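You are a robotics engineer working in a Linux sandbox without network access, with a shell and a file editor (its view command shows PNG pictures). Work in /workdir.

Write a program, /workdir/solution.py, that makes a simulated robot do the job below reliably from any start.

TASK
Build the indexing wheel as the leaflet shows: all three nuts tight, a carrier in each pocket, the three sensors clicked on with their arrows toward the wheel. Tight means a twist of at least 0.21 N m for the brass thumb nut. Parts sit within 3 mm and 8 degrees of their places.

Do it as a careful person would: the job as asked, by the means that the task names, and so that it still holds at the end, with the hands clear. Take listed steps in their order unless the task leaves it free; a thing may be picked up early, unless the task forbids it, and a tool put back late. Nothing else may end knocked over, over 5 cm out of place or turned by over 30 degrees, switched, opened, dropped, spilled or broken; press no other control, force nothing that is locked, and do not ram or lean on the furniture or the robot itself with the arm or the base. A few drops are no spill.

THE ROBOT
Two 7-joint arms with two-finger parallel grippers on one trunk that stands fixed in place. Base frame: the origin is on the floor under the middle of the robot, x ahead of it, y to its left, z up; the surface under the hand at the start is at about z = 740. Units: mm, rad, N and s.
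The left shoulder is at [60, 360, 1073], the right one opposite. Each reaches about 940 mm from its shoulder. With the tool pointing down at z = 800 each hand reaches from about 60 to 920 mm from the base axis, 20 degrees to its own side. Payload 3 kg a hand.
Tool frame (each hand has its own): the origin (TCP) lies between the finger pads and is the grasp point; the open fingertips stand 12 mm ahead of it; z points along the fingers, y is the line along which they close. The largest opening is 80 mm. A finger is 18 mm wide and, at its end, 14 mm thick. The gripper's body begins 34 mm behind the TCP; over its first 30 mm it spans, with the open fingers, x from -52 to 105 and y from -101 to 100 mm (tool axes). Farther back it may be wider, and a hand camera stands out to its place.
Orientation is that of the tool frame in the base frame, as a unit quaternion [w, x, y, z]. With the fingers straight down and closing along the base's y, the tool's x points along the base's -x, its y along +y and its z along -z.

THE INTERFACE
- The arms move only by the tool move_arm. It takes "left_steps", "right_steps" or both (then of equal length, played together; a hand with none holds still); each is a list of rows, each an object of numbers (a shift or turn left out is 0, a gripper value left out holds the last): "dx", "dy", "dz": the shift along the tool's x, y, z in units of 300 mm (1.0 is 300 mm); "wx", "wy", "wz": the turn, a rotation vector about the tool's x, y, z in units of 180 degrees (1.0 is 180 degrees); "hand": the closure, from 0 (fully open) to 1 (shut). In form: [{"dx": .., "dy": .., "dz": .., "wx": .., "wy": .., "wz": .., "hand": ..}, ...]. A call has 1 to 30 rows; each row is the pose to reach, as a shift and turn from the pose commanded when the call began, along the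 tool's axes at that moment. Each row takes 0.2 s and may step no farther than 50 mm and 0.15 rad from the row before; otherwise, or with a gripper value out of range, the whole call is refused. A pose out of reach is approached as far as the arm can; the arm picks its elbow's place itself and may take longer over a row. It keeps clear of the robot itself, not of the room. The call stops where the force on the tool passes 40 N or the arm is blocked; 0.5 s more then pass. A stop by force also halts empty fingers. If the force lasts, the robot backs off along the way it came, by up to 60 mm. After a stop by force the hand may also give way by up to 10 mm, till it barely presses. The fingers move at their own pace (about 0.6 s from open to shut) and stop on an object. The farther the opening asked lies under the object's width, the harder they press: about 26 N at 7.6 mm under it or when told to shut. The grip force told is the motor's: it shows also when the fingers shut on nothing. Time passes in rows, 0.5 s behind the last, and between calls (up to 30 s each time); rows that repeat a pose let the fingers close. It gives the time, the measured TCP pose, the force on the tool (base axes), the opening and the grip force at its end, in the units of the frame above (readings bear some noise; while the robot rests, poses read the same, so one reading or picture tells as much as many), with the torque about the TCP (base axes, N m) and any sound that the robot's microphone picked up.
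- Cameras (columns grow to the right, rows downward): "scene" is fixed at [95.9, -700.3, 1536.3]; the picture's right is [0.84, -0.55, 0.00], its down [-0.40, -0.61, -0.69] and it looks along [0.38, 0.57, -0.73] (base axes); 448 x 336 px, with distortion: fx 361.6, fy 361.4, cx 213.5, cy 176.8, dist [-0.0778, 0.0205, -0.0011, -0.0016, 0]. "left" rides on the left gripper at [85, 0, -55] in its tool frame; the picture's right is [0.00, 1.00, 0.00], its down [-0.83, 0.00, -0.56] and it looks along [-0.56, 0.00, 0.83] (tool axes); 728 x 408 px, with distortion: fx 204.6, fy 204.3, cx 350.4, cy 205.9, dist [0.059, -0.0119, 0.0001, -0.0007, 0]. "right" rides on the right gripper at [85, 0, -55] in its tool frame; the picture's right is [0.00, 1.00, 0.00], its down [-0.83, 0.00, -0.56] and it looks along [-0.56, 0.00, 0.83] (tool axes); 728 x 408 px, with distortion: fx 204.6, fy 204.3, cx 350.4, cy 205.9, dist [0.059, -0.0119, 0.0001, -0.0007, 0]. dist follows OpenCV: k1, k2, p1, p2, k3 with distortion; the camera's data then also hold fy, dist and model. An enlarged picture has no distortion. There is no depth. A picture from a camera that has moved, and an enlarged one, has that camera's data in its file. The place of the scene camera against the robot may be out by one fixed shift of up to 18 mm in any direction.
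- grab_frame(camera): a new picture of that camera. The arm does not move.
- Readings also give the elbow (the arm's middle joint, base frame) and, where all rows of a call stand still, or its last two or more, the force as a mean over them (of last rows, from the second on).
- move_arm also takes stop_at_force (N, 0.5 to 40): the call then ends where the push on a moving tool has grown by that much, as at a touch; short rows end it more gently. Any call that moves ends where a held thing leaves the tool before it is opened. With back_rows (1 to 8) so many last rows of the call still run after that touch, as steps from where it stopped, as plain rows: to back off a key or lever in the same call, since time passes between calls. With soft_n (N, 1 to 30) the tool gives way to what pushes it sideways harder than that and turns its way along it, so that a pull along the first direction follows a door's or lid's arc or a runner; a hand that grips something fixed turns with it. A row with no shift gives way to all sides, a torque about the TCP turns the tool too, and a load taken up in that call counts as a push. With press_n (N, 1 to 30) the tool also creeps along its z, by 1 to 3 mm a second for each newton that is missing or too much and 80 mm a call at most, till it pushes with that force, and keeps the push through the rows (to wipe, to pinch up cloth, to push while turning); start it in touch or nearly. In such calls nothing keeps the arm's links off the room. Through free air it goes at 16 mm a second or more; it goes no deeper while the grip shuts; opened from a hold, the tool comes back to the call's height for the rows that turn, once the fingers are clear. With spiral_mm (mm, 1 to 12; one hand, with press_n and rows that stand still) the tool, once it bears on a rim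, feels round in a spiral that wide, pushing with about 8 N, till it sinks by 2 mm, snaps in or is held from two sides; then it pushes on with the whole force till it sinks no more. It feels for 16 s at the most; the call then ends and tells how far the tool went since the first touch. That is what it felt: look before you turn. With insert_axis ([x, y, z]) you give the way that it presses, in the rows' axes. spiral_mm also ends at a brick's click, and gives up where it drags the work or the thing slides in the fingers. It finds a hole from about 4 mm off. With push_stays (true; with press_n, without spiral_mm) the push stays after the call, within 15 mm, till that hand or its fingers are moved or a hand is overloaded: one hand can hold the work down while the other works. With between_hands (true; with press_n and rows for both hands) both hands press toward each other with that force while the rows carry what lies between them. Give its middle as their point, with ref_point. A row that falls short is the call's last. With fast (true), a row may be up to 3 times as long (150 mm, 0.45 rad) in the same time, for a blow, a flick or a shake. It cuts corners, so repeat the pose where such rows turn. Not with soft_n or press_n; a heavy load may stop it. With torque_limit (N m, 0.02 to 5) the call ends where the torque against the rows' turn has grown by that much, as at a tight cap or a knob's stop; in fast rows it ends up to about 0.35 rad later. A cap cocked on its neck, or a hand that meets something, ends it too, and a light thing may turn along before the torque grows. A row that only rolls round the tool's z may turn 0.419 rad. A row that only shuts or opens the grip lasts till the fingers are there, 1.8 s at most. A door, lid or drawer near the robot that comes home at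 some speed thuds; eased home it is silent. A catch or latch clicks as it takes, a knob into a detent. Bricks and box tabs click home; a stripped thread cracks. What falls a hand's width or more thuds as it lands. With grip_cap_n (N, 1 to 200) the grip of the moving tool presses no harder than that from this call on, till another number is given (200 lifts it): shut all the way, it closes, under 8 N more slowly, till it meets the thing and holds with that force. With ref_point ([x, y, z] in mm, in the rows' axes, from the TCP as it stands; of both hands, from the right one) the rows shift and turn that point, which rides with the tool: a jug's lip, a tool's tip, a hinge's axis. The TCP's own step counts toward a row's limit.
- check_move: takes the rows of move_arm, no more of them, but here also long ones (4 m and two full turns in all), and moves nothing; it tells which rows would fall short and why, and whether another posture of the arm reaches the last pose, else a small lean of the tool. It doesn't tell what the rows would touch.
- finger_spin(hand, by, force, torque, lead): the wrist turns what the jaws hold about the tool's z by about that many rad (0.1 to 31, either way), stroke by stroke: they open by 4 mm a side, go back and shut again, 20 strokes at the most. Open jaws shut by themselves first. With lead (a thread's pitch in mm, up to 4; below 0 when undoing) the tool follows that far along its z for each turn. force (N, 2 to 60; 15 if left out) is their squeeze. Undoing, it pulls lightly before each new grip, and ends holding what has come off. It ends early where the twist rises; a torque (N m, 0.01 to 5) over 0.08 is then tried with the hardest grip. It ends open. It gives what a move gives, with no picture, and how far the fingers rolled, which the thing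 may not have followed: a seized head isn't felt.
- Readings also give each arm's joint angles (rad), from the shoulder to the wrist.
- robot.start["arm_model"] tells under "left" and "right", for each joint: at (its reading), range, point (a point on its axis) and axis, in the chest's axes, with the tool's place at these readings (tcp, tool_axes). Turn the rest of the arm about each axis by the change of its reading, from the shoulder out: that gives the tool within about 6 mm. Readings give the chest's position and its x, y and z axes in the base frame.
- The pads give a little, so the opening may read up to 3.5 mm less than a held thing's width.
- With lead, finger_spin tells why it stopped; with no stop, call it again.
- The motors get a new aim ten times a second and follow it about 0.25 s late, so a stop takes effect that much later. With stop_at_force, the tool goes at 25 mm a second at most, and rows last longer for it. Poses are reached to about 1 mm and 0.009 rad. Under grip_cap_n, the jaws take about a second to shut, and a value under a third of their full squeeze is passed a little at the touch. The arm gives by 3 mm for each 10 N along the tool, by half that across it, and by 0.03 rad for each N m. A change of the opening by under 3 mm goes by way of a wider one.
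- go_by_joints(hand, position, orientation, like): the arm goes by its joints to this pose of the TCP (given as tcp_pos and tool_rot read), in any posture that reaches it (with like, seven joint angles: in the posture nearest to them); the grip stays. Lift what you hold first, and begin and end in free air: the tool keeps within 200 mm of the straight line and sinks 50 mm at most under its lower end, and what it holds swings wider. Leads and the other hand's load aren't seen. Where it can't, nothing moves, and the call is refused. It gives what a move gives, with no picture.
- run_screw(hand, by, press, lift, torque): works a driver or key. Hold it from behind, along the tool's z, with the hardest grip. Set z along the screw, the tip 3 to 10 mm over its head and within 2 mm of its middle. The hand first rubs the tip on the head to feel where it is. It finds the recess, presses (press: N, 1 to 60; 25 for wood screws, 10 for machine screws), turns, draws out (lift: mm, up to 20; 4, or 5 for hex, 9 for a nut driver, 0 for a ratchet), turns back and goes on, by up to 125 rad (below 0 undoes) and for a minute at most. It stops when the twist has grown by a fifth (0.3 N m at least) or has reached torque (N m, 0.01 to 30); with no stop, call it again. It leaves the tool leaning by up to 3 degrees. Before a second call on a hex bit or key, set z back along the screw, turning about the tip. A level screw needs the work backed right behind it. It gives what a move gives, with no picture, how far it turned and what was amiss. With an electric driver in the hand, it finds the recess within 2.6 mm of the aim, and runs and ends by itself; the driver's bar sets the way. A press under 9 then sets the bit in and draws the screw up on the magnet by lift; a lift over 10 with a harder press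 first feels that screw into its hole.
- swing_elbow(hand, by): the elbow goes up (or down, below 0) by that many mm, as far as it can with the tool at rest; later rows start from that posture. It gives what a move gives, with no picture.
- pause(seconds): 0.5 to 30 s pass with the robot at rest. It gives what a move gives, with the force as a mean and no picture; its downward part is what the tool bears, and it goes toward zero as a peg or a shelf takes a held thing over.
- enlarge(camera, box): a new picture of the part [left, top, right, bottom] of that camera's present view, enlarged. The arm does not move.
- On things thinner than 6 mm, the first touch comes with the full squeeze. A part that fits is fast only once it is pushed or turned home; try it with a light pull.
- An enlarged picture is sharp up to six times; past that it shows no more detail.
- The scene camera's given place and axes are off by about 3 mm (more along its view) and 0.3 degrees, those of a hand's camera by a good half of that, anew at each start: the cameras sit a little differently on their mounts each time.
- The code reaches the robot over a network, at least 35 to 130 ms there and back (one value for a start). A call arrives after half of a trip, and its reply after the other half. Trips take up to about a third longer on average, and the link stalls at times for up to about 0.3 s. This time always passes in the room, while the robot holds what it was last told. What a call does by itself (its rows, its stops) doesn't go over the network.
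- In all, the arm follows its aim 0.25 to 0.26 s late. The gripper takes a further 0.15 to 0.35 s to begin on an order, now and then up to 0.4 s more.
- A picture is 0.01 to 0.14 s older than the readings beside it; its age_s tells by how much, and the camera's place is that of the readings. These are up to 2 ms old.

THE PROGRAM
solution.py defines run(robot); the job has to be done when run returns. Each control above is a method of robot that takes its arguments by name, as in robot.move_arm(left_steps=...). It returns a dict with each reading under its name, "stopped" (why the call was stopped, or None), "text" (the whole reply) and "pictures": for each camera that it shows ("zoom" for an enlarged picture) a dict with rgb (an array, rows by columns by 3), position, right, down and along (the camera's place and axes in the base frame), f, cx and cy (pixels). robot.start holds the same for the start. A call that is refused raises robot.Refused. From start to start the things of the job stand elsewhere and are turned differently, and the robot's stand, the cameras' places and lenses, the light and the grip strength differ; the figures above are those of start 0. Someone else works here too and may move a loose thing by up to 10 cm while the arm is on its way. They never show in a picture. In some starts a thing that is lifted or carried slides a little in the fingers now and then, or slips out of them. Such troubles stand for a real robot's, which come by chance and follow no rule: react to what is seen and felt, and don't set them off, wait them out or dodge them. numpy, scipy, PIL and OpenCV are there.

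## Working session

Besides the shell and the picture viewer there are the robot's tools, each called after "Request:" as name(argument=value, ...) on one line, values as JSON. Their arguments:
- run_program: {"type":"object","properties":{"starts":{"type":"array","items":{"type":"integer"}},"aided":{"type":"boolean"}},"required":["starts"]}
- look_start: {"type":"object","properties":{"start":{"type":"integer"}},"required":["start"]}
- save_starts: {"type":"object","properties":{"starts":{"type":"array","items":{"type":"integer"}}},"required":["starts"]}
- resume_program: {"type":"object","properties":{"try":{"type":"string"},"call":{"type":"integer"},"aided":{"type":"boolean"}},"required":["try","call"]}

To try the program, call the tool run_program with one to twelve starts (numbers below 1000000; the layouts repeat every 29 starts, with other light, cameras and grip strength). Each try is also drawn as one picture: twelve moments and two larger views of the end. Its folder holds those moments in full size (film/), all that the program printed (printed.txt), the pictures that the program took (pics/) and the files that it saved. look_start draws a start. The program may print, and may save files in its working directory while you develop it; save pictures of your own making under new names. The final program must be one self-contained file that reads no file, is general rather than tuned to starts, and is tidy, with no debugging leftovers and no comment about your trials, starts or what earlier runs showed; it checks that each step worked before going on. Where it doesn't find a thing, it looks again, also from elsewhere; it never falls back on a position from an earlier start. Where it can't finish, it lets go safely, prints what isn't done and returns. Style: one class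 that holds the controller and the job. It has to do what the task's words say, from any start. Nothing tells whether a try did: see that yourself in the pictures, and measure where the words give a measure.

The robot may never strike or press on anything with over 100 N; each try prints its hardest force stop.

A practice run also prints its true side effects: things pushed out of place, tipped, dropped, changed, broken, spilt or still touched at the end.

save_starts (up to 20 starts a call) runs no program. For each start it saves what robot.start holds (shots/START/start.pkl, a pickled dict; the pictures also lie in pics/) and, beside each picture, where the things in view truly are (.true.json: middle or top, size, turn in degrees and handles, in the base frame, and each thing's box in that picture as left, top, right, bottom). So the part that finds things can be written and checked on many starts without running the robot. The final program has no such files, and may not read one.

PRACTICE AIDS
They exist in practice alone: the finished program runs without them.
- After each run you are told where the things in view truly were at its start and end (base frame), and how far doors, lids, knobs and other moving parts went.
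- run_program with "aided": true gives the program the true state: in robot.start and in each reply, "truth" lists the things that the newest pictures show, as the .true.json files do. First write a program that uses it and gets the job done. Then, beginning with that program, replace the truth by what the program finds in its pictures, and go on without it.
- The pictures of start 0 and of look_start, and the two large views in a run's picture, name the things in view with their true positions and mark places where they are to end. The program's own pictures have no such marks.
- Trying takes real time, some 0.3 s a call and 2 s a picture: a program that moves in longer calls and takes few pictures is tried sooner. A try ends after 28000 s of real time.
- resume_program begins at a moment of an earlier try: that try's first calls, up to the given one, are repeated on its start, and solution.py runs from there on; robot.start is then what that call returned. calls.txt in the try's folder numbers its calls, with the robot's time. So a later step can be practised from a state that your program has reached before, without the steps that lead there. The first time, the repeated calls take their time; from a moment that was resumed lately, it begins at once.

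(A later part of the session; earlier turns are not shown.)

```bash
cd /workdir && cat src/e_builder.py | sed -n 1,420p
```

```text
# ---------------------------------------------------------------- the controller and the job

class Builder:
    """A RuntimeError ends one attempt at a step; a LookupError ends the job."""

    def __init__(self, robot):
        self.robot = robot
        self.reading = dict(robot.start)
        self.lens = {hand: dict(f=picture["f"], centre=(picture["cx"], picture["cy"]),
                                size=np.array(picture["rgb"].shape[1::-1]))
                     for hand, picture in robot.start["pictures"].items()}
        self.mount = dict.fromkeys(SIDE, CAMERA_MOUNT)
        self.hand = "left"         # the hand at work; the other one waits out of the way
        self.aim = self.tool()     # its commanded pose, which no reading gives exactly
        self.held = None           # the kind of part that it holds
        self.hold = None           # that part's pose in the tool's frame
        self.squint = np.zeros(3)  # by how much the camera misjudges that pose
        self.plate = None
        self.leaflet = None
        self.sides = {}            # y of the table's left and right edge
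        self.loose = []            # (kind, pose) of the parts that lie about
        self.fitted = []           # (kind, pose in the plate's frame) of those that are on
        self.trail = []            # spots where the part last handled may be
        self.tried = []            # (hand, tool's pose) of this step's grasps so far

    # ------------------------------------------------------------------------------ moving

    def call(self, control, **arguments):
        reply = getattr(self.robot, control)(**arguments)
        self.reading.update(reply)
        self.record(control, arguments, reply)  #dev
        return reply

    def read(self, name):
        return np.array(self.reading[f"{self.hand}_{name}"])

    def tool(self):
        turn = Rotation.from_quat(np.roll(self.read("tool_rot"), -1)).as_rotvec()
        return nudged(np.eye(4), self.read("tcp_pos"), turn)

    def follow(self, target):
        """Renews the commanded pose after a move, weighing the target against the reading."""
        tool = self.tool()
        if distance(tool, target) > 2 or angle_between(tool, target) > 0.025:
            self.aim = tool
        elif np.linalg.norm(self.read("contact_force")) > 2.5:
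            self.aim = target
        else:
            trust = min(1, 0.25 + distance(self.aim, target) / 500)
            self.aim = (nudged(target, trust * (tool[:3, 3] - target[:3, 3]))
                        @ nudged(np.eye(4), (0, 0, 0), 0.15 * turn_between(target, tool)))

    def play(self, poses, opening=None, **options):
        """Takes the tool through the poses; tells whether it got there without being stopped."""
        for first in range(0, len(poses), 22):
            rows = []
            for target in poses[first:first + 22]:
                row = np.r_[apply(np.linalg.inv(self.aim), target[:3, 3]) / 300,
                            turn_between(self.aim, target) / np.pi]
                rows.append(dict(zip(("dx", "dy", "dz", "wx", "wy", "wz"), row.round(7).tolist())))
            if opening is not None:
                rows[0]["hand"] = float(np.clip(1 - opening / FULL_OPENING, 0, 1))
            stopped = self.call("move_arm", **{f"{self.hand}_steps": rows}, **options)["stopped"]
            self.follow(self.tool() if stopped or "press_n" in options else target)
            if self.held and (self.read("width") < 5 or "left the tool" in str(stopped)):
                kind, self.held = self.held, None
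                self.trail = [(self.trail[0] + self.aim[:2, 3]) / 2, self.aim[:2, 3], self.trail[0]]
                raise RuntimeError(f"the {kind} slipped out of the fingers")
            if stopped:
                return False
        return True

    def move(self, *corners, step=45, opening=None):
        """Moves along straight lines through free air."""
        if not self.play(route(self.hand, self.aim, corners, step), opening):
            raise RuntimeError("the arm was stopped on its way")

    def feel(self, target, step, force):
        """Moves slowly and stops at a touch; tells whether it reached the target."""
        return (self.play(route(self.hand, self.aim, [target], step), stop_at_force=force)
                and distance(self.tool(), target) < 2.5)

    def roll(self, angle, **options):
        """Turns the tool about its own axis; tells whether it turned all the way."""
        angles = np.linspace(0, angle, 2 + int(abs(angle) / 0.4))[1:]
        return self.play([self.aim @ pose(yaw=yaw) for yaw in angles], **options)

    def grip(self, opening):
        """Opens or shuts the fingers with the tool at rest, and gives the width that results."""
        self.play([self.aim], opening)
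        return self.read("width")

    def go_by_joints(self, target, like):
        self.call("go_by_joints", hand=self.hand, position=target[:3, 3].tolist(),
                  orientation=np.roll(Rotation.from_matrix(target[:3, :3]).as_quat(), 1).tolist(),
                  like=[float(angle) for angle in like])
        self.aim = self.tool()

    def settle_elbow(self):
        """Swings the elbow, with the tool at rest, so that it doesn't stand out to the side."""
        wanted = 0.15 - 0.55 * SIDE[self.hand] * azimuth(self.hand, self.aim)
        for _ in range(3):
            joints = self.read("joint angles")
            swing = np.clip(1.2 * (wanted - joints[0]), -0.6, 0.6)
            if abs(swing) < 0.18:
                return
            self.go_by_joints(self.aim, joints + (swing, 0, -swing, 0, 0, 0, 0))
            self.note("settle", wanted, joints[:3], self.read("joint angles")[:3], self.read("elbow")[1])  #dev

    def roomy(self, tool):
        """The nearest pose at this height where the hand can turn clear of leaflet and walls."""
        return placed(tool, min(tool[0, 3], self.leaflet[0, 3] - 70 + (tool[2, 3] - 890) / 2),
                      np.clip(tool[1, 3], self.sides["right"] + 160, self.sides["left"] - 160))

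    def aloft(self, tool):
        """The pose raised so far that the hand and its load pass over all that is on the plate."""
        height = PLATE_Z + 88 + max(FINGERTIP, self.hold[2, 3] if self.held else 0)
        return raised(tool, max(0, height - tool[2, 3]))

    def travel(self, target, opening=None):
        """Goes up, across and down; where a wall may be near, minding the elbow on the way."""
        start, end = self.aloft(self.aim), self.aloft(target)
        corners, side, last = [start, self.roomy(start)], SIDE[self.hand], self.roomy(end)
        if side * target[1, 3] > 130 and side * self.sides[self.hand] < 620:
            for stage in ([placed(end, *self.plate[:2, 3])],
                          [placed(end, last[0, 3], np.clip(last[1, 3], -300, 300))], [last, end]):
                self.move(*corners, *stage, opening=opening)
                self.settle_elbow()
                corners = []
            self.move(target)
        else:
            self.move(*corners, last, end, target, opening=opening)
        tool = self.tool()
        if distance(tool, target) > 5 or angle_between(tool, eased(self.hand, target)) > 0.06:
            raise RuntimeError("the arm fell short of its goal")

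    def withdraw(self):
        self.move(raised(self.aim, max(0, PLATE_Z + 105 - self.aim[2, 3])), step=20)

    def rise(self):
        """Lifts the empty hand, without turning it, to where it clears everything."""
        x, y, z = self.aim[:3, 3]
        above = overlook(self.hand, x, y)
        high = raised(self.aim, max(0, OVERHEAD + 30 - z))
        self.move(placed(high, above[0, 3], y), placed(high, *above[:2, 3]))

    def park(self):
        self.rise()
        self.go_by_joints(tool_pose((660, SIDE[self.hand] * 350, 1220)), (0, 0.14, 0, 1.5, 0, 1.5, 0))

    def use(self, hand):
        if hand != self.hand:
            self.park()
            self.hand = hand
            self.aim = self.tool()

    # ----------------------------------------------------------------------------- looking

    def look(self, box=None):
        """An undistorted view of a part of the hand camera's picture, or of all of it."""
        box = [int(side) for side in box or (0, 0, *self.lens[self.hand]["size"])]
        self.call("pause", seconds=0.5)
        picture = self.call("enlarge", camera=self.hand, box=box)["pictures"]["zoom"]
        tool = self.tool()
        view = dict(camera=tool @ self.mount[self.hand], tool=tool, opening=self.read("width"),
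                    f=picture["f"], centre=np.array([picture["cx"], picture["cy"]]),
                    log=cv2.GaussianBlur(np.log(picture["rgb"] + np.float32(25)), (0, 0), 0.7))
        self.record_view(self.hand, view)  #dev
        return view

    def look_at(self, points, margin):
        """An enlarged view of the points, with a margin in mm around them."""
        lens = self.lens[self.hand]
        camera = self.tool() @ self.mount[self.hand]
        pixels = project(dict(lens, camera=camera), points)
        margin *= lens["f"] / np.linalg.norm(points.mean(0) - camera[:3, 3])
        full = lens["size"]
        size = full * np.clip(((np.ptp(pixels, axis=0) + 2 * margin) / full).max(), 1 / 6, 1)
        corner = np.clip((pixels.min(0) + pixels.max(0) - size) / 2, 0, full - size)
        return self.look([*corner, *(corner + size)])

    def look_at_part(self, kind, place, margin):
        return self.look_at(apply(place, KINDS[kind]["edges"][:, 0]), margin)

    def hidden(self, view, points):
        return (behind(view, points, self.plate, *PLATE_HALF)
                | behind(view, points, self.leaflet @ LEAFLET_SHEET, *LEAFLET_HALF))

    def find_plate(self):
        """Finds the plate roughly, and gives the wide view that shows it."""
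        for x, y in ((430, 0), (560, -40), (480, 80)):
            self.move(tool_pose((x, y, OVERHEAD + 30), 0, 0.15))
            view = self.look()
            self.plate, share = match_plate(view, pose((x + 100, y, PLATE_Z)), 200, 0.25)
            self.note("plate", share, self.plate[:2, 3])  #dev
            if share > 0.5:
                return view
        raise LookupError("the plate is nowhere to be seen")

    def check_plate(self, tool):
        """Measures the plate anew, since it stands loose: from over its middle, turned as `tool`."""
        self.travel(self.aloft(placed(tool, *self.plate[:2, 3])))
        view = self.look()
        found, share = match_plate(view, self.plate, 5, 0.05)
        if share < 0.55:
            found, share = max((found, share), match_plate(view, self.plate, 120, 0.3),
                               key=lambda match: match[1])
        moved = np.linalg.norm(apply(found - self.plate, level(PINS + STUDS, 0)), axis=1).max()
        self.note("replate", found[:2, 3] - self.plate[:2, 3], turn_between(self.plate, found)[2] * 1000, share, moved, keep=self.plate)  #dev
        if share > 0.45 and moved > 0.8:
            self.plate = found

    def calibrate(self):
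        """Measures the plate's pose and the seat of the hand's camera from views all round."""
        views, side = [], SIDE[self.hand]
        for yaw, lean, aside in ((0, 0.5, -70), (0, 0, 70), (1.57, 0, 0), (2.9, 0, 0),
                                 (2.9, 0.5, 0), (1.57, 0.45, 0)):
            spot = (35, side * aside, 150) if lean else (15, side * aside, 165)
            self.move(pose(self.plate[:3, 3], -side * yaw) @ tool_pose(spot, 0, lean))
            views.append(self.look_at(apply(self.plate, PLATE_EDGES[:, 0]), 8))

        def fitted(x):
            return nudged(self.plate, (*x[:2], 0), (0, 0, x[2])), nudged(CAMERA_MOUNT, x[3:6], x[6:])

        def scene(x):
            plate, mount = fitted(x)
            seats = [dict(view, camera=view["tool"] @ mount) for view in views]
            return [(view, plate_edges(plate, view)) for view in seats]

        x, share = align(scene, [5, 5, 0.03] + [3] * 3 + [0.006] * 3, (14, 10, 7, 5, 3, 2, 2))
        self.note("cal", self.hand, fitted(x)[0][:2, 3], fitted(x)[0][1, 0] * 1000, x[3:6], x[6:] * 1000, share)  #dev
        if share < 0.5:
            raise LookupError("the plate doesn't look as the leaflet shows it")
        self.plate, self.mount[self.hand] = fitted(x)

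    def scan(self):
        """Views from above of the working hand's half of the table."""
        lanes = {"right": ((-140, 0), (-90, -250), (60, -270), (220, -290), (330, -310)),
                 "left": ((190, 0), (290, 290), (160, 270), (10, 240), (-130, 180))}[self.hand]
        self.rise()
        views = []
        for lane in lanes:
            self.move(overlook(self.hand, *(self.plate[:2, 3] + lane)), opening=FULL_OPENING)
            views.append(self.look((130, 10, 570, 256)))
        return views

    def find_surroundings(self, views):
        """Finds the leaflet behind the plate and the two sides of the table."""
        def agreement(edges, places):
            seen = [in_sight(view, edges[:, 0] + places.mean(0)) for view in views]
            return sum((sweep(view, edges[part], places, 1.5) * part.sum()
                        for view, part in zip(views, seen) if part.sum() > 5), np.zeros(len(places)))

        x, y = self.plate[:2, 3]
        places = lattice(x + np.arange(150, 300, 3), y + np.arange(-90, 90, 3), [TABLE_Z])
        yaws = np.arange(-10, 11) * 0.02
        scores = np.array([agreement(apply(pose(yaw=yaw), LEAFLET_EDGES[::2]), places)
                           for yaw in yaws])
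        turn, place = np.unravel_index(scores.argmax(), scores.shape)
        self.leaflet = pose(places[place], yaws[turn])
        line = strokes(level([(-200, 0), (400, 0)], 0), 10)
        for hand, side in SIDE.items():
            places = lattice([x], side * np.arange(440, 720, 2), [TABLE_Z])
            scores = agreement(line, places)
            self.sides[hand] = places[scores.argmax() if scores.max() > 20 else -1, 1] + 10 * side
        self.note("around", self.leaflet[:2, 3] - (x, y), yaws[turn], *self.sides.values())  #dev

    def take_stock(self, views):
        """Renews the list of loose parts wherever these views show the table."""
        places = lattice(self.plate[0, 3] + np.arange(-250, 400, 1.5),
                         np.arange(self.sides["right"], self.sides["left"], 1.5), [TABLE_Z])
        kinds = dict.fromkeys(step[0] for step in STEPS[len(self.fitted):])
        found = find_parts(views, kinds, places, self.hidden)
        for kind, place in self.loose:
            face = apply(place, KINDS[kind]["face"])
            shown = any((in_sight(view, face) & ~self.hidden(view, face)).all() for view in views)
            if not shown and all(distance(place, other) > 17 for _, other in found):
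                found.append((kind, place))
        self.loose = found
        self.note("stock", len(found), [(k, p[:2, 3].round().tolist()) for k, p in found])  #dev

    def survey(self):
        self.use("right")
        wide, views = self.find_plate(), []
        for hand in ("right", "left"):
            self.use(hand)
            self.calibrate()
            views += self.scan()
        self.find_surroundings(views + [wide])
        self.take_stock(views)

    def look_around(self, spot):
        self.travel(overlook(self.hand, *spot), FULL_OPENING)
        return [self.look_at(level(arc(140, spot, corners=9), TABLE_Z), 10)]

    def missing(self, kind):
        """How many parts of the kind are still needed but not known to be anywhere."""
        return (sum(step[0] == kind for step in STEPS[len(self.fitted):])
                - sum(other == kind for other, _ in self.loose))

    def search(self, kind):
        """Looks for a part where it may have gone, then all over the table."""
        for spot in self.trail:
            self.take_stock(self.look_around(spot))
            if self.missing(kind) <= 0:
                return
        for hand in sorted(SIDE, key=lambda hand: hand != self.hand):
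            self.use(hand)
            self.take_stock(self.scan())
            if self.missing(kind) <= 0:
                return
        if all(other != kind for other, _ in self.loose):
            raise LookupError(f"no {kind} is to be seen")

    # ---------------------------------------------------------------------------- planning

    def obstacles(self, without):
        """Points on everything but the part whose pose is `without`."""
        parts = self.loose + [(kind, self.plate @ place) for kind, place in self.fitted]
        return np.vstack([surroundings(self.leaflet, self.sides), apply(self.plate, PLATE_SURFACE)]
                         + [apply(place, SURFACES[kind]) for kind, place in parts
                            if place is not without])

    def plan(self, part, grips, goals):
        """The easiest (effort, hand, grip, width, goal) that takes the part to one of the goals."""
        obstacles = self.obstacles(part)
        at_part, at_goal = (obstacles[np.linalg.norm(obstacles[:, :2] - place[:2, 3], axis=1) < 280]
                            for place in (part, goals[0]))
        picks = []
        for hand, (grip, width) in itertools.product(SIDE, grips):
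            tool = part @ grip
            setbacks = sum(2 + 3 * (hand == other) + 5 * (angle_between(tool, earlier) < 0.4)
                           for other, earlier in self.tried if distance(tool, earlier) < 15)
            picks.append((effort(hand, tool, width + 12, at_part) + 0.4 * (hand != self.hand)
                          + setbacks + np.linalg.norm(grip[:2, 3]) / 10, hand, grip, width))
        best = (np.inf,)
        for picking, hand, grip, width in sorted(picks, key=lambda pick: pick[0]):
            if picking + 1.5 >= best[0]:
                break
            for goal in goals:
                turn = abs(wrist_roll(hand, goal @ grip) - wrist_roll(hand, part @ grip))
                total = picking + effort(hand, goal @ grip, width + 6, at_goal) + 0.1 * turn
                if total < best[0]:
                    best = (total, hand, grip, width, goal)
        return best

    def free_spot(self, near):
        """Poses, turned every way, at the roomiest spot on the same side of the plate."""
        x, y = self.plate[:2, 3]
        side = 1 if near[1, 3] > y else -1
        spots = lattice(np.arange(435, x + 90, 15), y + side * np.arange(170, 380, 15), [TABLE_Z])
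        room, _ = KDTree(self.obstacles(near)[:, :2]).query(spots[:, :2])
        return [pose(spots[room.argmax()], yaw) for yaw in np.radians(range(0, 360, 15))]

    # ---------------------------------------------------------------------------- handling

    def pick(self, kind, part, hand, grip, width):
        """Grips the part, after a look to see where exactly it now stands."""
        self.use(hand)
        self.tried.append((hand, part @ grip))
        self.trail = [part[:2, 3]]
        self.travel(raised(part @ grip, 55), width + 12)
        found, share = refine([self.look_at_part(kind, part, 14)], kind, part, 3)
        self.note("pick", kind, hand, part[:2, 3], found[:2, 3] - part[:2, 3], share, keep=(kind, part))  #dev
        if share < 0.55 or distance(found, part) > 8:
            raise RuntimeError(f"the {kind} is no longer where it was")
        if not self.feel(found @ grip, 4, 6):
            raise RuntimeError(f"something keeps the fingers from the {kind}")
        tool = self.tool()
        held = self.grip(0)
        self.note("grip", float(held), width, tool[:3, 3] - (found @ grip)[:3, 3])  #dev
        if not width - 7 < held < width + 2.5:
            self.grip(width + 12)
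            raise RuntimeError(f"the fingers missed the {kind}")
        self.loose = [entry for entry in self.loose if entry[1] is not part]
        self.held, self.hold = kind, np.linalg.inv(tool) @ found
        self.hold[1, 3] -= (self.hold @ grip)[1, 3]
        expected, self.squint = self.hold @ grip, np.zeros(3)
        if self.measure_hold():
            self.squint = np.clip((self.hold @ grip - expected)[:3, 3], -1.2, 1.2)
            self.hold = nudged(self.hold, -self.squint)

    def measure_hold(self):
        """Looks how the part sits in the fingers; tells whether that could be seen."""
        view = self.look_at_part(self.held, self.tool() @ self.hold, 10)
        hold, share = match_hold(view, self.held, nudged(self.hold, self.squint))
        self.note("hold", hold[:3, 3] - self.squint - self.hold[:3, 3], Rotation.from_matrix(hold[:3, :3] @ self.hold[:3, :3].T).as_rotvec() * 1000, share, keep=(self.held, self.hold))  #dev
        if share > 0.55:
            self.hold = nudged(hold, -self.squint)
        return share > 0.55

    def release(self, opening):
        self.held = None
        self.grip(opening)

    def set_down(self, goal):
        """Puts the held part on the table."""
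        target = goal @ np.linalg.inv(self.hold)
        self.travel(raised(target, 40))
        self.trail = [goal[:2, 3]]
        self.feel(raised(target, -2), 3, 4)
        self.release(self.read("width") + 12)

    def put_aside(self):
        """Puts the held part on the table, turned so that it is easiest for the arm."""
        obstacles, grip = self.obstacles(None), np.linalg.inv(self.hold)
        self.set_down(min(self.free_spot(pose(SHOULDER[self.hand])), key=lambda goal: effort(
            self.hand, raised(goal @ grip, 5), self.read("width") + 12, obstacles)))

    def relay(self, kind, part):
        """Moves a part that can't be taken straight to its place to where there is room."""
        goals = self.free_spot(part)
        plan = self.plan(part, top_grips(kind, np.arange(-3, 4) * 0.15, 40), goals)
        if plan[0] == np.inf:
            plan = self.plan(part, skew_grips(kind), goals)
        if plan[0] == np.inf:
            raise RuntimeError(f"no hand can get at the {kind}")
        self.note("RELAY", kind, plan[1], plan[0], plan[4][:2, 3], np.arccos(-plan[2][2, 2]))  #dev
```

```bash
cd /workdir && cat src/e_builder.py | sed -n 420,600p
```

```text
        self.note("RELAY", kind, plan[1], plan[0], plan[4][:2, 3], np.arccos(-plan[2][2, 2]))  #dev
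        self.pick(kind, part, *plan[1:4])
        self.set_down(plan[4])

    def lower(self, goal, clear, searching):
        """Feels the held part down to the goal from `clear` mm over it; tells whether it went on."""
        leeway = {"nut": 10.5, "sensor": 1.2, "scanner": 1.2}.get(self.held, 4)
        target = goal @ np.linalg.inv(self.hold)
        if not self.feel(raised(target, clear + 2), 4, 4):
            return False
        self.note("above", self.tool()[:3, 3] - raised(target, clear + 2)[:3, 3])  #dev
        if self.feel(raised(target, max(clear - 8, 0)), 1.5, 6):
            self.feel(raised(target, -0.8), 3.5, 7)
        short = self.tool()[2, 3] - target[2, 3]
        self.note("lower", self.tool()[:3, 3] - target[:3, 3], self.read("contact_force"), self.reading["stopped"])  #dev
        if short > leeway and searching:
            self.play([self.aim] * 2, press_n=8, spiral_mm=3)
            self.note("SPIRAL", self.tool()[:3, 3] - target[:3, 3], self.read("contact_force"), remarks(self.reading))  #dev
            self.move(raised(placed(self.aim, *target[:2, 3]), 1))
        self.measure_hold()
        miss = np.linalg.inv(goal) @ self.tool() @ self.hold
        self.note("miss", miss[:3, 3], miss[:2, 2] * 1000)  #dev
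        return apply(miss, KINDS[self.held]["edges"][:, 0] * (1, 1, 0))[:, 2].max() < leeway + 2

    def clicked(self):
        """Presses the held sensor home, and tells whether it then stands a light pull."""
        home = self.aim
        self.feel(raised(home, -8), 1, 12)
        self.note("press", self.tool()[:3, 3] - home[:3, 3], self.read("contact_force"), self.reading["stopped"])  #dev
        home = self.tool()
        self.feel(raised(home, 5), 0.6, 3)
        self.note("pull", self.tool()[:3, 3] - home[:3, 3], self.read("contact_force"), self.reading["stopped"])  #dev
        if self.tool()[2, 3] > home[2, 3] + 2:
            return False
        self.feel(raised(home, -5), 1, 8)
        return True

    def insert(self, place, entry):
        """Brings the held part to its place on the plate, over something `entry` mm high."""
        clear = entry - place[2, 3]
        for attempt in range(4):
            self.check_plate(self.plate @ place @ np.linalg.inv(self.hold))
            self.travel(raised(self.plate @ place @ np.linalg.inv(self.hold), clear + 14))
            if not self.measure_hold() or self.hold[2, 2] > -np.cos(0.2):
                raise RuntimeError(f"the {self.held} sits askew in the fingers")
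            if self.lower(self.plate @ place, clear, searching=self.held != "rail" or attempt > 1):
                if self.held not in ("sensor", "scanner") or self.clicked():
                    return
            self.note("AGAIN")  #dev
            self.feel(raised(self.aim, 25), 4, 12)
        raise RuntimeError(f"the {self.held} would not go on")

    def snug(self):
        """Turns the held nut on in small steps, and gives the greatest steady twist."""
        twists, greatest = [0, 0], 0
        while len(twists) < 14 and greatest < 1.4 * TIGHT:
            self.roll(0.05)
            twists.append(self.read("wrist_torque")[2])
            greatest = max(greatest, np.median(twists[-3:]))
        self.note("snug", greatest, np.array(twists[2:]))  #dev
        return greatest

    def tighten(self, seat):
        """Screws the nut down by half turns; `seat` is where the TCP ends on the tight nut."""
        side, flat = SIDE[self.hand], np.pi / 6
        rise, yaw = self.aim[2, 3] - seat[2], heading(self.aim)
        yaw += flat * round(wrap(azimuth(self.hand, self.aim) + np.pi * (2 - side) / 4 - yaw) / flat)
        for stroke in range(30):
            self.release(40)
            start = tool_pose(seat + (0, 0, max(0.5, rise - stroke * PITCH / 2)), yaw)
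            self.roll(side * (wrist_roll(self.hand, self.aim) - wrist_roll(self.hand, start)))
            self.move(start)
            if self.grip(0) < 24:
                self.grip(40)
                raise RuntimeError("the nut came off its thread")
            if not self.roll(np.pi, torque_limit=0.2) and self.snug() > TIGHT:
                self.note("tight", stroke, rise, self.tool()[:3, 3] - seat)  #dev
                return
        raise LookupError("the nut turns without getting tight")

    def inspect(self, kind, place):
        """Looks, from more than one side if need be, whether the part sits in its place."""
        above = self.aim
        for turn in np.copysign((0, 0.7, 1.4), SIDE[self.hand] * wrist_roll(self.hand, above)):
            if turn:
                self.check_plate(above)
                self.travel(above @ pose(yaw=turn))
            goal = self.plate @ place
            found, share = refine([self.look_at_part(kind, goal, 12)], kind, goal, 2)
            self.note("inspect", found[:2, 3] - goal[:2, 3], turn_between(goal, found)[2], share, keep=(kind, goal))  #dev
            if share > 0.5 and distance(found, goal) < 3:
                return
        raise RuntimeError(f"the {kind} is not in its place")

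    # ----------------------------------------------------------------------------- the job

    def fit(self, kind, place, entry, slide):
        """One attempt at a step of the leaflet; tells whether the step is now done."""
        parts = [part for other, part in self.loose if other == kind]
        if not parts:
            return False
        goals = [self.plate @ place @ pose((0, 0, slide), yaw)
                 for yaw in np.radians(range(0, 360, KINDS[kind]["period"] or 15))]
        plan, part = min(((self.plan(part, top_grips(kind), goals), part) for part in parts),
                         key=lambda option: option[0][0])
        if plan[0] == np.inf:
            self.relay(kind, part)
            return False
        _, hand, grip, width, goal = plan
        self.note("plan", kind, hand, plan[0], heading(part @ grip), heading(goal @ grip))  #dev
        place = raised(np.linalg.inv(self.plate) @ goal, -slide)
        self.pick(kind, part, hand, grip, width)
        self.insert(raised(place, slide), entry)
        self.trail = [goal[:2, 3]]
        if kind == "nut":
            self.tighten((self.plate @ place @ grip)[:3, 3])
        self.release(width + 6)
        self.withdraw()
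        self.inspect(kind, place)
        self.fitted.append((kind, place))
        return True

    def clear_hand(self):
        if self.held:
            self.put_aside()
        self.withdraw()

    def complete(self, kind, *step):
        """Does a step of the leaflet, sorting out after each attempt that didn't finish it."""
        self.trail, self.tried = [], []
        trouble = f"the {kind} can't be taken to its place"
        for attempt in range(10):
            try:
                if attempt:
                    self.clear_hand()
                    self.search(kind)
                if self.fit(kind, *step):
                    return
            except (RuntimeError, self.robot.Refused) as error:
                trouble = str(error)
                self.note("TROUBLE", trouble, self.tool()[:3, 3])  #dev
        raise LookupError(trouble)

    def build(self):
        troubles = (LookupError, RuntimeError, self.robot.Refused)
        try:
            if self.leaflet is None:  #dev
                self.survey()  #dev
            #final self.survey()
            for step in STEPS:
                if step is not STEPS[len(self.fitted)]: continue  #dev
                self.snapshot()  #dev
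                self.complete(*step)
        except troubles as error:
            self.note("GAVEUP", traceback.format_exc()[-400:].replace("\n", "|"))  #dev
            print(f"Stopped: {error}. Not done:", ", ".join(s[0] for s in STEPS[len(self.fitted):]))
        for _ in range(3):
            try:
                self.clear_hand()
                return self.park()
            except troubles as error:
                print(f"The {self.hand} hand is not yet clear: {error}")


def run(robot):
    Builder(robot).build()
```

```bash
cd /workdir && cat src/a_head.py src/b_model.py
```

```text
"""Builds the indexing wheel that the leaflet shows, with two arms and their hand cameras.

Lengths are in mm and angles in rad. A pose is a 4 x 4 matrix in the robot's base frame. A part's
frame has its origin in the middle of its foot; the plate's frame has it on top, under the shaft,
with x toward the tall post. An edge model is an array of short 3D strokes, shaped (n, 2, 3).
"""
import itertools

import cv2
import numpy as np
from scipy.spatial import KDTree
from scipy.spatial.transform import Rotation


# ---------------------------------------------------------------------------------- geometry

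def pose(xyz=(0, 0, 0), yaw=0.0, pitch=0.0, roll=0.0):
    frame = np.eye(4)
    frame[:3, :3] = Rotation.from_euler("ZYX", [yaw, pitch, roll]).as_matrix()
    frame[:3, 3] = xyz
    return frame


def tool_pose(xyz, yaw=0.0, lean=0.0):
    """Fingers down, the camera looking along `yaw`; a positive lean raises the camera."""
    return pose(xyz, yaw, lean + np.pi)


def nudged(frame, shift, turn=(0, 0, 0)):
    """The pose shifted, and turned about its own origin, both in its parent's axes."""
    frame = frame.copy()
    frame[:3, :3] = Rotation.from_rotvec(turn).as_matrix() @ frame[:3, :3]
    frame[:3, 3] += shift
    return frame


def raised(frame, height):
    return nudged(frame, (0, 0, height))


def placed(frame, x, y):
    return nudged(frame, (x - frame[0, 3], y - frame[1, 3], 0))


def apply(frame, points):
    return np.asarray(points, float) @ frame[:3, :3].T + frame[:3, 3]


def distance(first, second):
    return np.linalg.norm(first[:3, 3] - second[:3, 3])


def turn_between(first, second):
    return Rotation.from_matrix(first[:3, :3].T @ second[:3, :3]).as_rotvec()


def angle_between(first, second):
    return np.linalg.norm(turn_between(first, second))


def wrap(angle):
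    return (angle + np.pi) % (2 * np.pi) - np.pi


def arc(radius, centre=(0, 0), first=0, last=360, corners=73):
    angles = np.radians(np.linspace(first, last, corners))
    return np.c_[np.cos(angles), np.sin(angles)] * radius + centre


def rectangle(half_x, half_y, centre=(0, 0)):
    return np.array([(1, 1), (-1, 1), (-1, -1), (1, -1), (1, 1)]) * (half_x, half_y) + centre


def arrow(tip, tail, half_width):
    return np.array([(tip, 0), (tail, half_width), (tail, -half_width), (tip, 0)])


def level(line, *heights):
    """A plane figure repeated at each of the heights."""
    return np.vstack([np.c_[line, np.full(len(line), float(z))] for z in heights])


def strokes(line, spacing):
    """The edge model of a 3D polyline."""
    run_length = np.r_[0, np.cumsum(np.linalg.norm(np.diff(line, axis=0), axis=1))]
    count = max(1, round(run_length[-1] / spacing))
    at = ((np.arange(count) + 0.5) * run_length[-1] / count)[:, None] + (0, 0.02)
    return np.stack([np.interp(at, run_length, line[:, axis]) for axis in range(3)], -1)


def outline(spacing, *figures):
    """The edge model of plane figures, each given with its height."""
    return np.vstack([strokes(level(line, z), spacing) for line, z in figures])


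def lattice(xs, ys, zs):
    return np.stack(np.meshgrid(xs, ys, zs, indexing="ij"), -1).reshape(-1, 3).astype(float)


# ------------------------------------------------------------------------------------ vision

def project(view, points):
    local = (points - view["camera"][:3, 3]) @ view["camera"][:3, :3]
    return view["f"] * local[..., :2] / np.maximum(local[..., 2:], 1) + view["centre"]


def sample(image, pixels):
    """The image's values at the pixels; outside it, those of its border."""
    columns = np.clip(np.rint(pixels[..., 0]), 0, image.shape[1] - 1).astype(int)
    rows = np.clip(np.rint(pixels[..., 1]), 0, image.shape[0] - 1).astype(int)
    return image[rows, columns]


def in_sight(view, points):
    """Which points lie within the picture and not behind the hand that took it."""
    pixels = project(view, points)
    seen = np.all((pixels > 3) & (pixels < np.array(view["log"].shape[1::-1]) - 4), axis=1)
    to_tool = np.linalg.inv(view["tool"])
    eye = apply(to_tool, view["camera"][:3, 3])
    rays = apply(to_tool, points) - eye + 1e-9
    for box in hand_boxes(view["opening"])[:5]:
        cuts = (box[:, None] - eye) / rays
        enter, leave = cuts.min(0).max(1), cuts.max(0).min(1)
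        seen &= (enter > leave) | (enter > 0.995)
    return seen


def edge_field(view, blur):
    """Edge direction per pixel as a complex number of doubled angle, of size 0 to 1."""
    if ("field", blur) not in view:
        smooth = cv2.GaussianBlur(view["log"], (0, 0), blur)
        down, right = np.gradient(smooth, axis=(0, 1))
        tensor = ((right + 1j * down) ** 2).sum(2)
        field = -tensor / (abs(tensor) + (0.035 / (blur + 0.3)) ** 2)
        field[[0, -1]] = field[:, [0, -1]] = 0
        view["field", blur] = field
    return view["field", blur]


def sweep(view, edges, places, blur):
    """How well the edges, shifted to each of the places, agree with the picture (-1 to 1)."""
    scores = []
    for chunk in np.array_split(places, 1 + len(places) * len(edges) // 200000):
        pixels = project(view, chunk[:, None, None] + edges)
        along = (pixels[:, :, 1] - pixels[:, :, 0]) @ (1, -1j)
        along /= abs(along) + 1e-12
        scores.append((sample(edge_field(view, blur), pixels[:, :, 0]) * along ** 2).real.mean(1))
    return np.concatenate(scores)


def nearest_edges(view, edges, reach):
    """For each stroke: the picture's edge within `reach` pixels, its normal and a weight."""
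    pixels = project(view, edges)
    at, along = pixels[:, 0], pixels[:, 1] - pixels[:, 0]
    along /= np.linalg.norm(along, axis=1, keepdims=True) + 1e-12
    normal = along[:, ::-1] * (-1, 1)
    steps = np.arange(-reach - 1.5, reach + 1.6, 0.5)
    profile = 0
    for side in (-1, 0, 1):
        spots = (at + side * along)[:, None] + steps[:, None] * normal[:, None]
        profile = profile + cv2.remap(view["log"], spots.astype(np.float32), None,
                                      cv2.INTER_LINEAR, borderMode=cv2.BORDER_REPLICATE) / 3
    slope = np.linalg.norm(profile[:, 4:] - profile[:, :-4], axis=2)
    before, middle, after, steps = slope[:, :-2], slope[:, 1:-1], slope[:, 2:], steps[3:-3]
    merit = (middle >= np.maximum(before, after)) * middle / (middle + 0.15)
    best = np.arange(len(at)), (merit * np.exp(-0.5 * (steps / reach) ** 2)).argmax(1)
    bend = np.maximum(2 * middle - before - after, 1e-6)[best]
    offset = steps[best[1]] + np.clip(0.25 * (after - before)[best] / bend, -0.25, 0.25)
    weight = (merit[best] > 0) * np.clip((middle[best] - 0.025) / 0.07, 0, 1)
    return at + offset[:, None] * normal, normal, weight


def align(scene, spread, reaches):
    """Fits parameters, zero give or take `spread`, so that modelled edges meet the pictures'.

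    `scene(parameters)` lists (view, edges) pairs. Returns the parameters and the share of the
    edges in sight that were met.
    """
    spread = np.asarray(spread, float)
    x = np.zeros(len(spread))

    def drawn(parameters):
        return np.vstack([project(view, edges[:, 0]) for view, edges in scene(parameters * spread)])

    for reach in reaches:
        pairs = scene(x * spread)
        found = [nearest_edges(view, edges, reach) for view, edges in pairs]
        target, normal, weight = (np.concatenate(column) for column in zip(*found))
        seen = np.concatenate([in_sight(view, edges[:, 0]) for view, edges in pairs])
        here = drawn(x)
        miss = ((here - target) * normal).sum(1)
        slopes = np.stack([((drawn(x + 1e-4 * unit) - here) * normal).sum(1) * 1e4
                           for unit in np.eye(len(x))], 1)
        step = np.zeros(len(x))
        for _ in range(6):
            trust = seen * weight / (1 + ((miss + slopes @ step) * 4 / reach) ** 2)
            step = -np.linalg.solve(slopes.T @ (slopes * trust[:, None]) + np.eye(len(x)),
                                    slopes.T @ (trust * miss) + x)
        x = x + step
    met = seen & (weight > 0.2) & (abs(miss + slopes @ step) < 0.6 * reaches[-1])
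    return x * spread, met.sum() / max(seen.sum(), 0.4 * len(seen))


def behind(view, points, frame, half_x, half_y):
    """Which points a rectangle in the frame's xy plane hides from the view."""
    to_frame = np.linalg.inv(frame)
    eye, points = apply(to_frame, view["camera"][:3, 3]), apply(to_frame, points)
    share = eye[2] / (eye[2] - points[:, 2:] + 1e-9)
    cut = abs(eye + share * (points - eye))
    return (share[:, 0] > 0) & (share[:, 0] < 1.01) & (cut[:, 0] < half_x) & (cut[:, 1] < half_y)


# ------------------------------------------------------------------------------- the robot

SHOULDER = {"left": np.array([60.0, 360.0, 1073.0]), "right": np.array([60.0, -360.0, 1073.0])}
SIDE = {"left": 1, "right": -1}
WRIST_BEHIND, WRIST_ASIDE = 207.0, 88.0    # the wrist's centre as seen from the TCP
WRIST_REACH = (228.0, 706.0)               # its usable distance from the shoulder
FINGERTIP = 12.0                           # from the TCP to the fingertips
FULL_OPENING = 80.0
OVERHEAD = 1030.0                          # at this height the hand clears all on the table
CAMERA_MOUNT = np.array([[0, -0.82701, -0.56219, 85], [1, 0, 0, 0],
                         [0, -0.56219, 0.82701, -55], [0, 0, 0, 1]])


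def hand_boxes(opening):
    """Lowest and highest corner, in the tool's frame, of boxes that enclose the hand."""
    pad = opening / 2
    return np.array([
        [(-9, pad, -9), (9, pad + 15, 12)], [(-9, -pad - 15, -9), (9, -pad, 12)],
        [(-11, pad + 5, -34), (11, pad + 27, -9)], [(-11, -pad - 27, -34), (11, -pad - 5, -9)],
        [(-20, -102, -64), (20, 102, -34)],          # palm
        [(-30, -106, -108), (30, 106, -64)],
        [(-53, -20, -98), (-20, 20, -49)],           # box on the back
        [(72, -14, -98), (108, 14, -55)],            # camera
        [(20, -7, -112), (85, 7, -74)],              # its stalk
        [(-47, -90, -160), (47, 90, -108)],          # flange
        [(-52, -52, -290), (52, 52, -160)],          # wrist
    ])


def heading(tool):
    return np.arctan2(-tool[0, 1], tool[1, 1])


def azimuth(hand, tool):
    x, y = tool[:2, 3] - SHOULDER[hand][:2]
    return np.arctan2(y, x)


def wrist_roll(hand, tool):
    """How far the arm's last joint stands from the middle of its range."""
    return wrap(SIDE[hand] * (heading(tool) - azimuth(hand, tool)) + np.pi / 4)


def overreach(hand, tool):
    """By how much the wrist would be too far from the shoulder (above 0) or too near (below)."""
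    axis = tool[:3, 2]
    flange = tool[:3, 3] - WRIST_BEHIND * axis - SHOULDER[hand]
    inward = -flange * (1, 1, 0)
    inward -= axis * (axis @ inward)
    reach = np.linalg.norm(flange + WRIST_ASIDE * inward / np.linalg.norm(inward))
    return reach - np.clip(reach, *WRIST_REACH)


def eased(hand, tool):
    """The pose, tilted about the TCP just as far as the arm needs to reach it."""
    hinge = pose(yaw=azimuth(hand, tool))[:3, 1]
    for _ in range(45):
        excess = overreach(hand, tool)
        if not excess:
            break
        tool = nudged(tool, (0, 0, 0), -0.01 * np.sign(excess) * hinge)
    return tool


def between(hand, start, end, step):
    """Poses from after `start` up to `end`, a row apart, turning the way that the wrist can."""
    turn = (azimuth(hand, end) - azimuth(hand, start)
            + SIDE[hand] * (wrist_roll(hand, end) - wrist_roll(hand, start)))
    tilt = turn_between(nudged(start, (0, 0, 0), (0, 0, turn)), end)
    rows = 1 + int(max(distance(start, end) / step, np.linalg.norm([turn, *tilt]) / 0.125))
    shift = end[:3, 3] - start[:3, 3]
    return [nudged(start @ nudged(np.eye(4), (0, 0, 0), share * tilt), share * shift,
                   (0, 0, share * turn)) for share in np.arange(1, rows + 1) / rows]


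def route(hand, start, corners, step):
    """Poses within reach, a row apart, along straight lines through the corners."""
    poses = [start]
    for first, second in zip((start, *corners), corners):
        if second is corners[-1] or not np.allclose(first, second, atol=0.01):
            for target in between(hand, first, second, step):
                target = eased(hand, target)
                sharp = angle_between(poses[-1], target) > 0.135
                poses += between(hand, poses[-1], target, step) if sharp else [target]
    return poses[1:]


def overlook(hand, x, y):
    """A pose, comfortable for the arm, from which the camera sees the table around a spot."""
    ray = (max(x, 300), np.clip(y, -330, 330)) - SHOULDER[hand][:2]
    ray *= np.clip(np.linalg.norm(ray), 370, 700) / np.linalg.norm(ray)
    return tool_pose((*(SHOULDER[hand][:2] + ray), OVERHEAD), 0, 0.3)


def clearances(tool, opening, points):
    """The distance from each box of the hand to the nearest of the points."""
    local = apply(np.linalg.inv(tool), points)
    local = local[(local[:, 2] < FINGERTIP + 15) & (abs(local[:, :2]).max(1) < 125)]
    boxes = hand_boxes(opening)[:, :, None]
    outside = np.maximum(np.maximum(boxes[:, 0] - local, local - boxes[:, 1]), 0)
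    return np.sqrt((outside ** 2).sum(2).min(1, initial=np.inf))


def effort(hand, tool, opening, obstacles):
    """How awkward a pose is for the arm and how near it comes to things; inf if it won't do."""
    roll = abs(wrist_roll(hand, tool))
    outward, sideways, _ = -tool[:3, 2] @ pose(yaw=azimuth(hand, tool))[:3, :3]
    if roll > 2.5 or outward < -0.31 or abs(sideways) > 0.31:
        return np.inf
    lowest = tool[2, 3] + (hand_boxes(opening) * tool[2, :3]).min(1).sum(1).min()
    if lowest < TABLE_Z + 1 or overreach(hand, tool) or overreach(hand, raised(tool, 12)):
        return np.inf
    gaps = clearances(tool, opening, obstacles)
    if gaps.min() < 1.2:
        return np.inf
    radius = np.linalg.norm(tool[:2, 3] - SHOULDER[hand][:2])
    return (6 * (np.maximum(0, 1 - gaps / 15) ** 2).sum() + 0.1 * roll ** 2 + radius / 250
            + 4 * abs(outward) + 8 * abs(sideways))


# --------------------------------------------------------------------------------- the kit

TABLE_Z = 740.0
PLATE_Z = TABLE_Z + 45.7
PLATE_HALF = (111.4, 104.35)
RAIL_RADIUS = 81.0
PINS = [(46.46, 66.35), (-46.46, -66.35)]
STUDS = [(46.46, -66.35), (-46.46, 66.35)]
PEGS = [(-94.0, 30.0), (-94.0, -30.0)]
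POST = (98.0, 0.0)
POCKETS = [(48, 0), (0, 48), (0, -48), (-48, 0)]
PIN_TOP, STUD_TOP, SHAFT_TOP, PEG_TOP, POST_TOP = 35.0, 40.5, 66.7, 11.5, 55.0
PLATE_EDGES = np.vstack(
    [outline(6, (rectangle(*PLATE_HALF), 0))]
    + [outline(0.8, (arc(1.97, screw), 0.9)) for screw in rectangle(96, 88)[:4]])
LEAFLET_HALF = (150, 210)
LEAFLET_SHEET = pose((0, 0, 5), pitch=-np.pi / 3) @ pose((150, 0, 0))    # from its foot's front edge
LEAFLET_EDGES = apply(LEAFLET_SHEET, outline(12, (rectangle(*LEAFLET_HALF), 0)))


def plate_edges(plate, view):
    """The plate's rim, its screws, and the flanks of its two black pins as this view sees them."""
    eye = apply(np.linalg.inv(plate), view["camera"][:3, 3])[:2]
    edges = [PLATE_EDGES]
    for pin, side in itertools.product(PINS, (-3.83, 3.83)):
        across = (pin - eye)[::-1] * (-1, 1) / np.linalg.norm(pin - eye)
        edges.append(strokes(level([pin + side * across], 6, 31), 2.5))
    return apply(plate, np.vstack(edges))


def surface(prisms):
    """Points on upright prisms, each given as its plane figure, its bottom and its top."""
    return np.vstack([outline(3, (figure, z))[:, 0]
                      for figure, bottom, top in prisms for z in np.arange(top, bottom - 1, -15)])


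PLATE_SURFACE = surface(
    [(arc(4, spot), 0, PIN_TOP) for spot in PINS] + [(arc(4, spot), 0, STUD_TOP) for spot in STUDS]
    + [(arc(4, spot), 0, PEG_TOP) for spot in PEGS]
    + [(arc(4), 40, SHAFT_TOP), (rectangle(7, 7), 0, 40), (rectangle(8, 10, POST), 0, 45),
       (rectangle(3, 6, POST), 45, POST_TOP), (rectangle(*PLATE_HALF), -30, 0)])


def surroundings(leaflet, sides):
    """Points on the leaflet's stand, on walls over the table's sides and on the arms' columns."""
    sheet = apply(LEAFLET_SHEET, lattice(np.arange(-150, 151, 10), np.arange(-210, 211, 10), [0]))
    flanks = lattice(np.arange(0, 191, 10), (-210, 210), np.arange(5, 266, 15))
    flanks = flanks[flanks[:, 2] <= 5 + np.sqrt(3) * flanks[:, 0]]
    heights = TABLE_Z + np.arange(0, 320, 20)
    walls = lattice(np.arange(100, 1000, 15), list(sides.values()), heights)
    columns = [level(arc(100, shoulder[:2], corners=41), *heights) for shoulder in SHOULDER.values()]
    return np.vstack([apply(leaflet, np.vstack([sheet, flanks])), walls, *columns])


PITCH = 1.25          # of the threads
TIGHT = 0.26          # N m; the task's 0.21 with a margin for the wrist's noise

# The leaflet's steps: the kind of part, its place on the plate, the top of what it goes over, and
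# how far it has to slide down by itself because the palm would otherwise meet the shaft.
STEPS = (
    [("spacer", pose((*spot, 0)), PIN_TOP, 0) for spot in PINS]
    + [("spacer", pose((*spot, 0)), STUD_TOP, 0) for spot in STUDS]
    + [("rail", pose((0, side * RAIL_RADIUS, 16), side * np.pi / 2), STUD_TOP, 4)
       for side in (1, -1)]
    + [("nut", pose((*spot, 26)), STUD_TOP, 0) for spot in STUDS]
    + [(kind, pose((0, 0, z)), SHAFT_TOP, slide) for kind, z, slide in
       (("ring", 0, 21), ("wheel", 10, 5), ("wheel", 27, 0), ("collar", 44, 0), ("nut", 52, 0))]
    + [("carrier", pose((*spot, 0)), 32.0, 0) for spot in POCKETS]
    + [("sensor", pose((*spot, 0)), PEG_TOP, 0) for spot in PEGS]
    + [("scanner", pose((*POST, 45), np.pi), POST_TOP, 0)])
```

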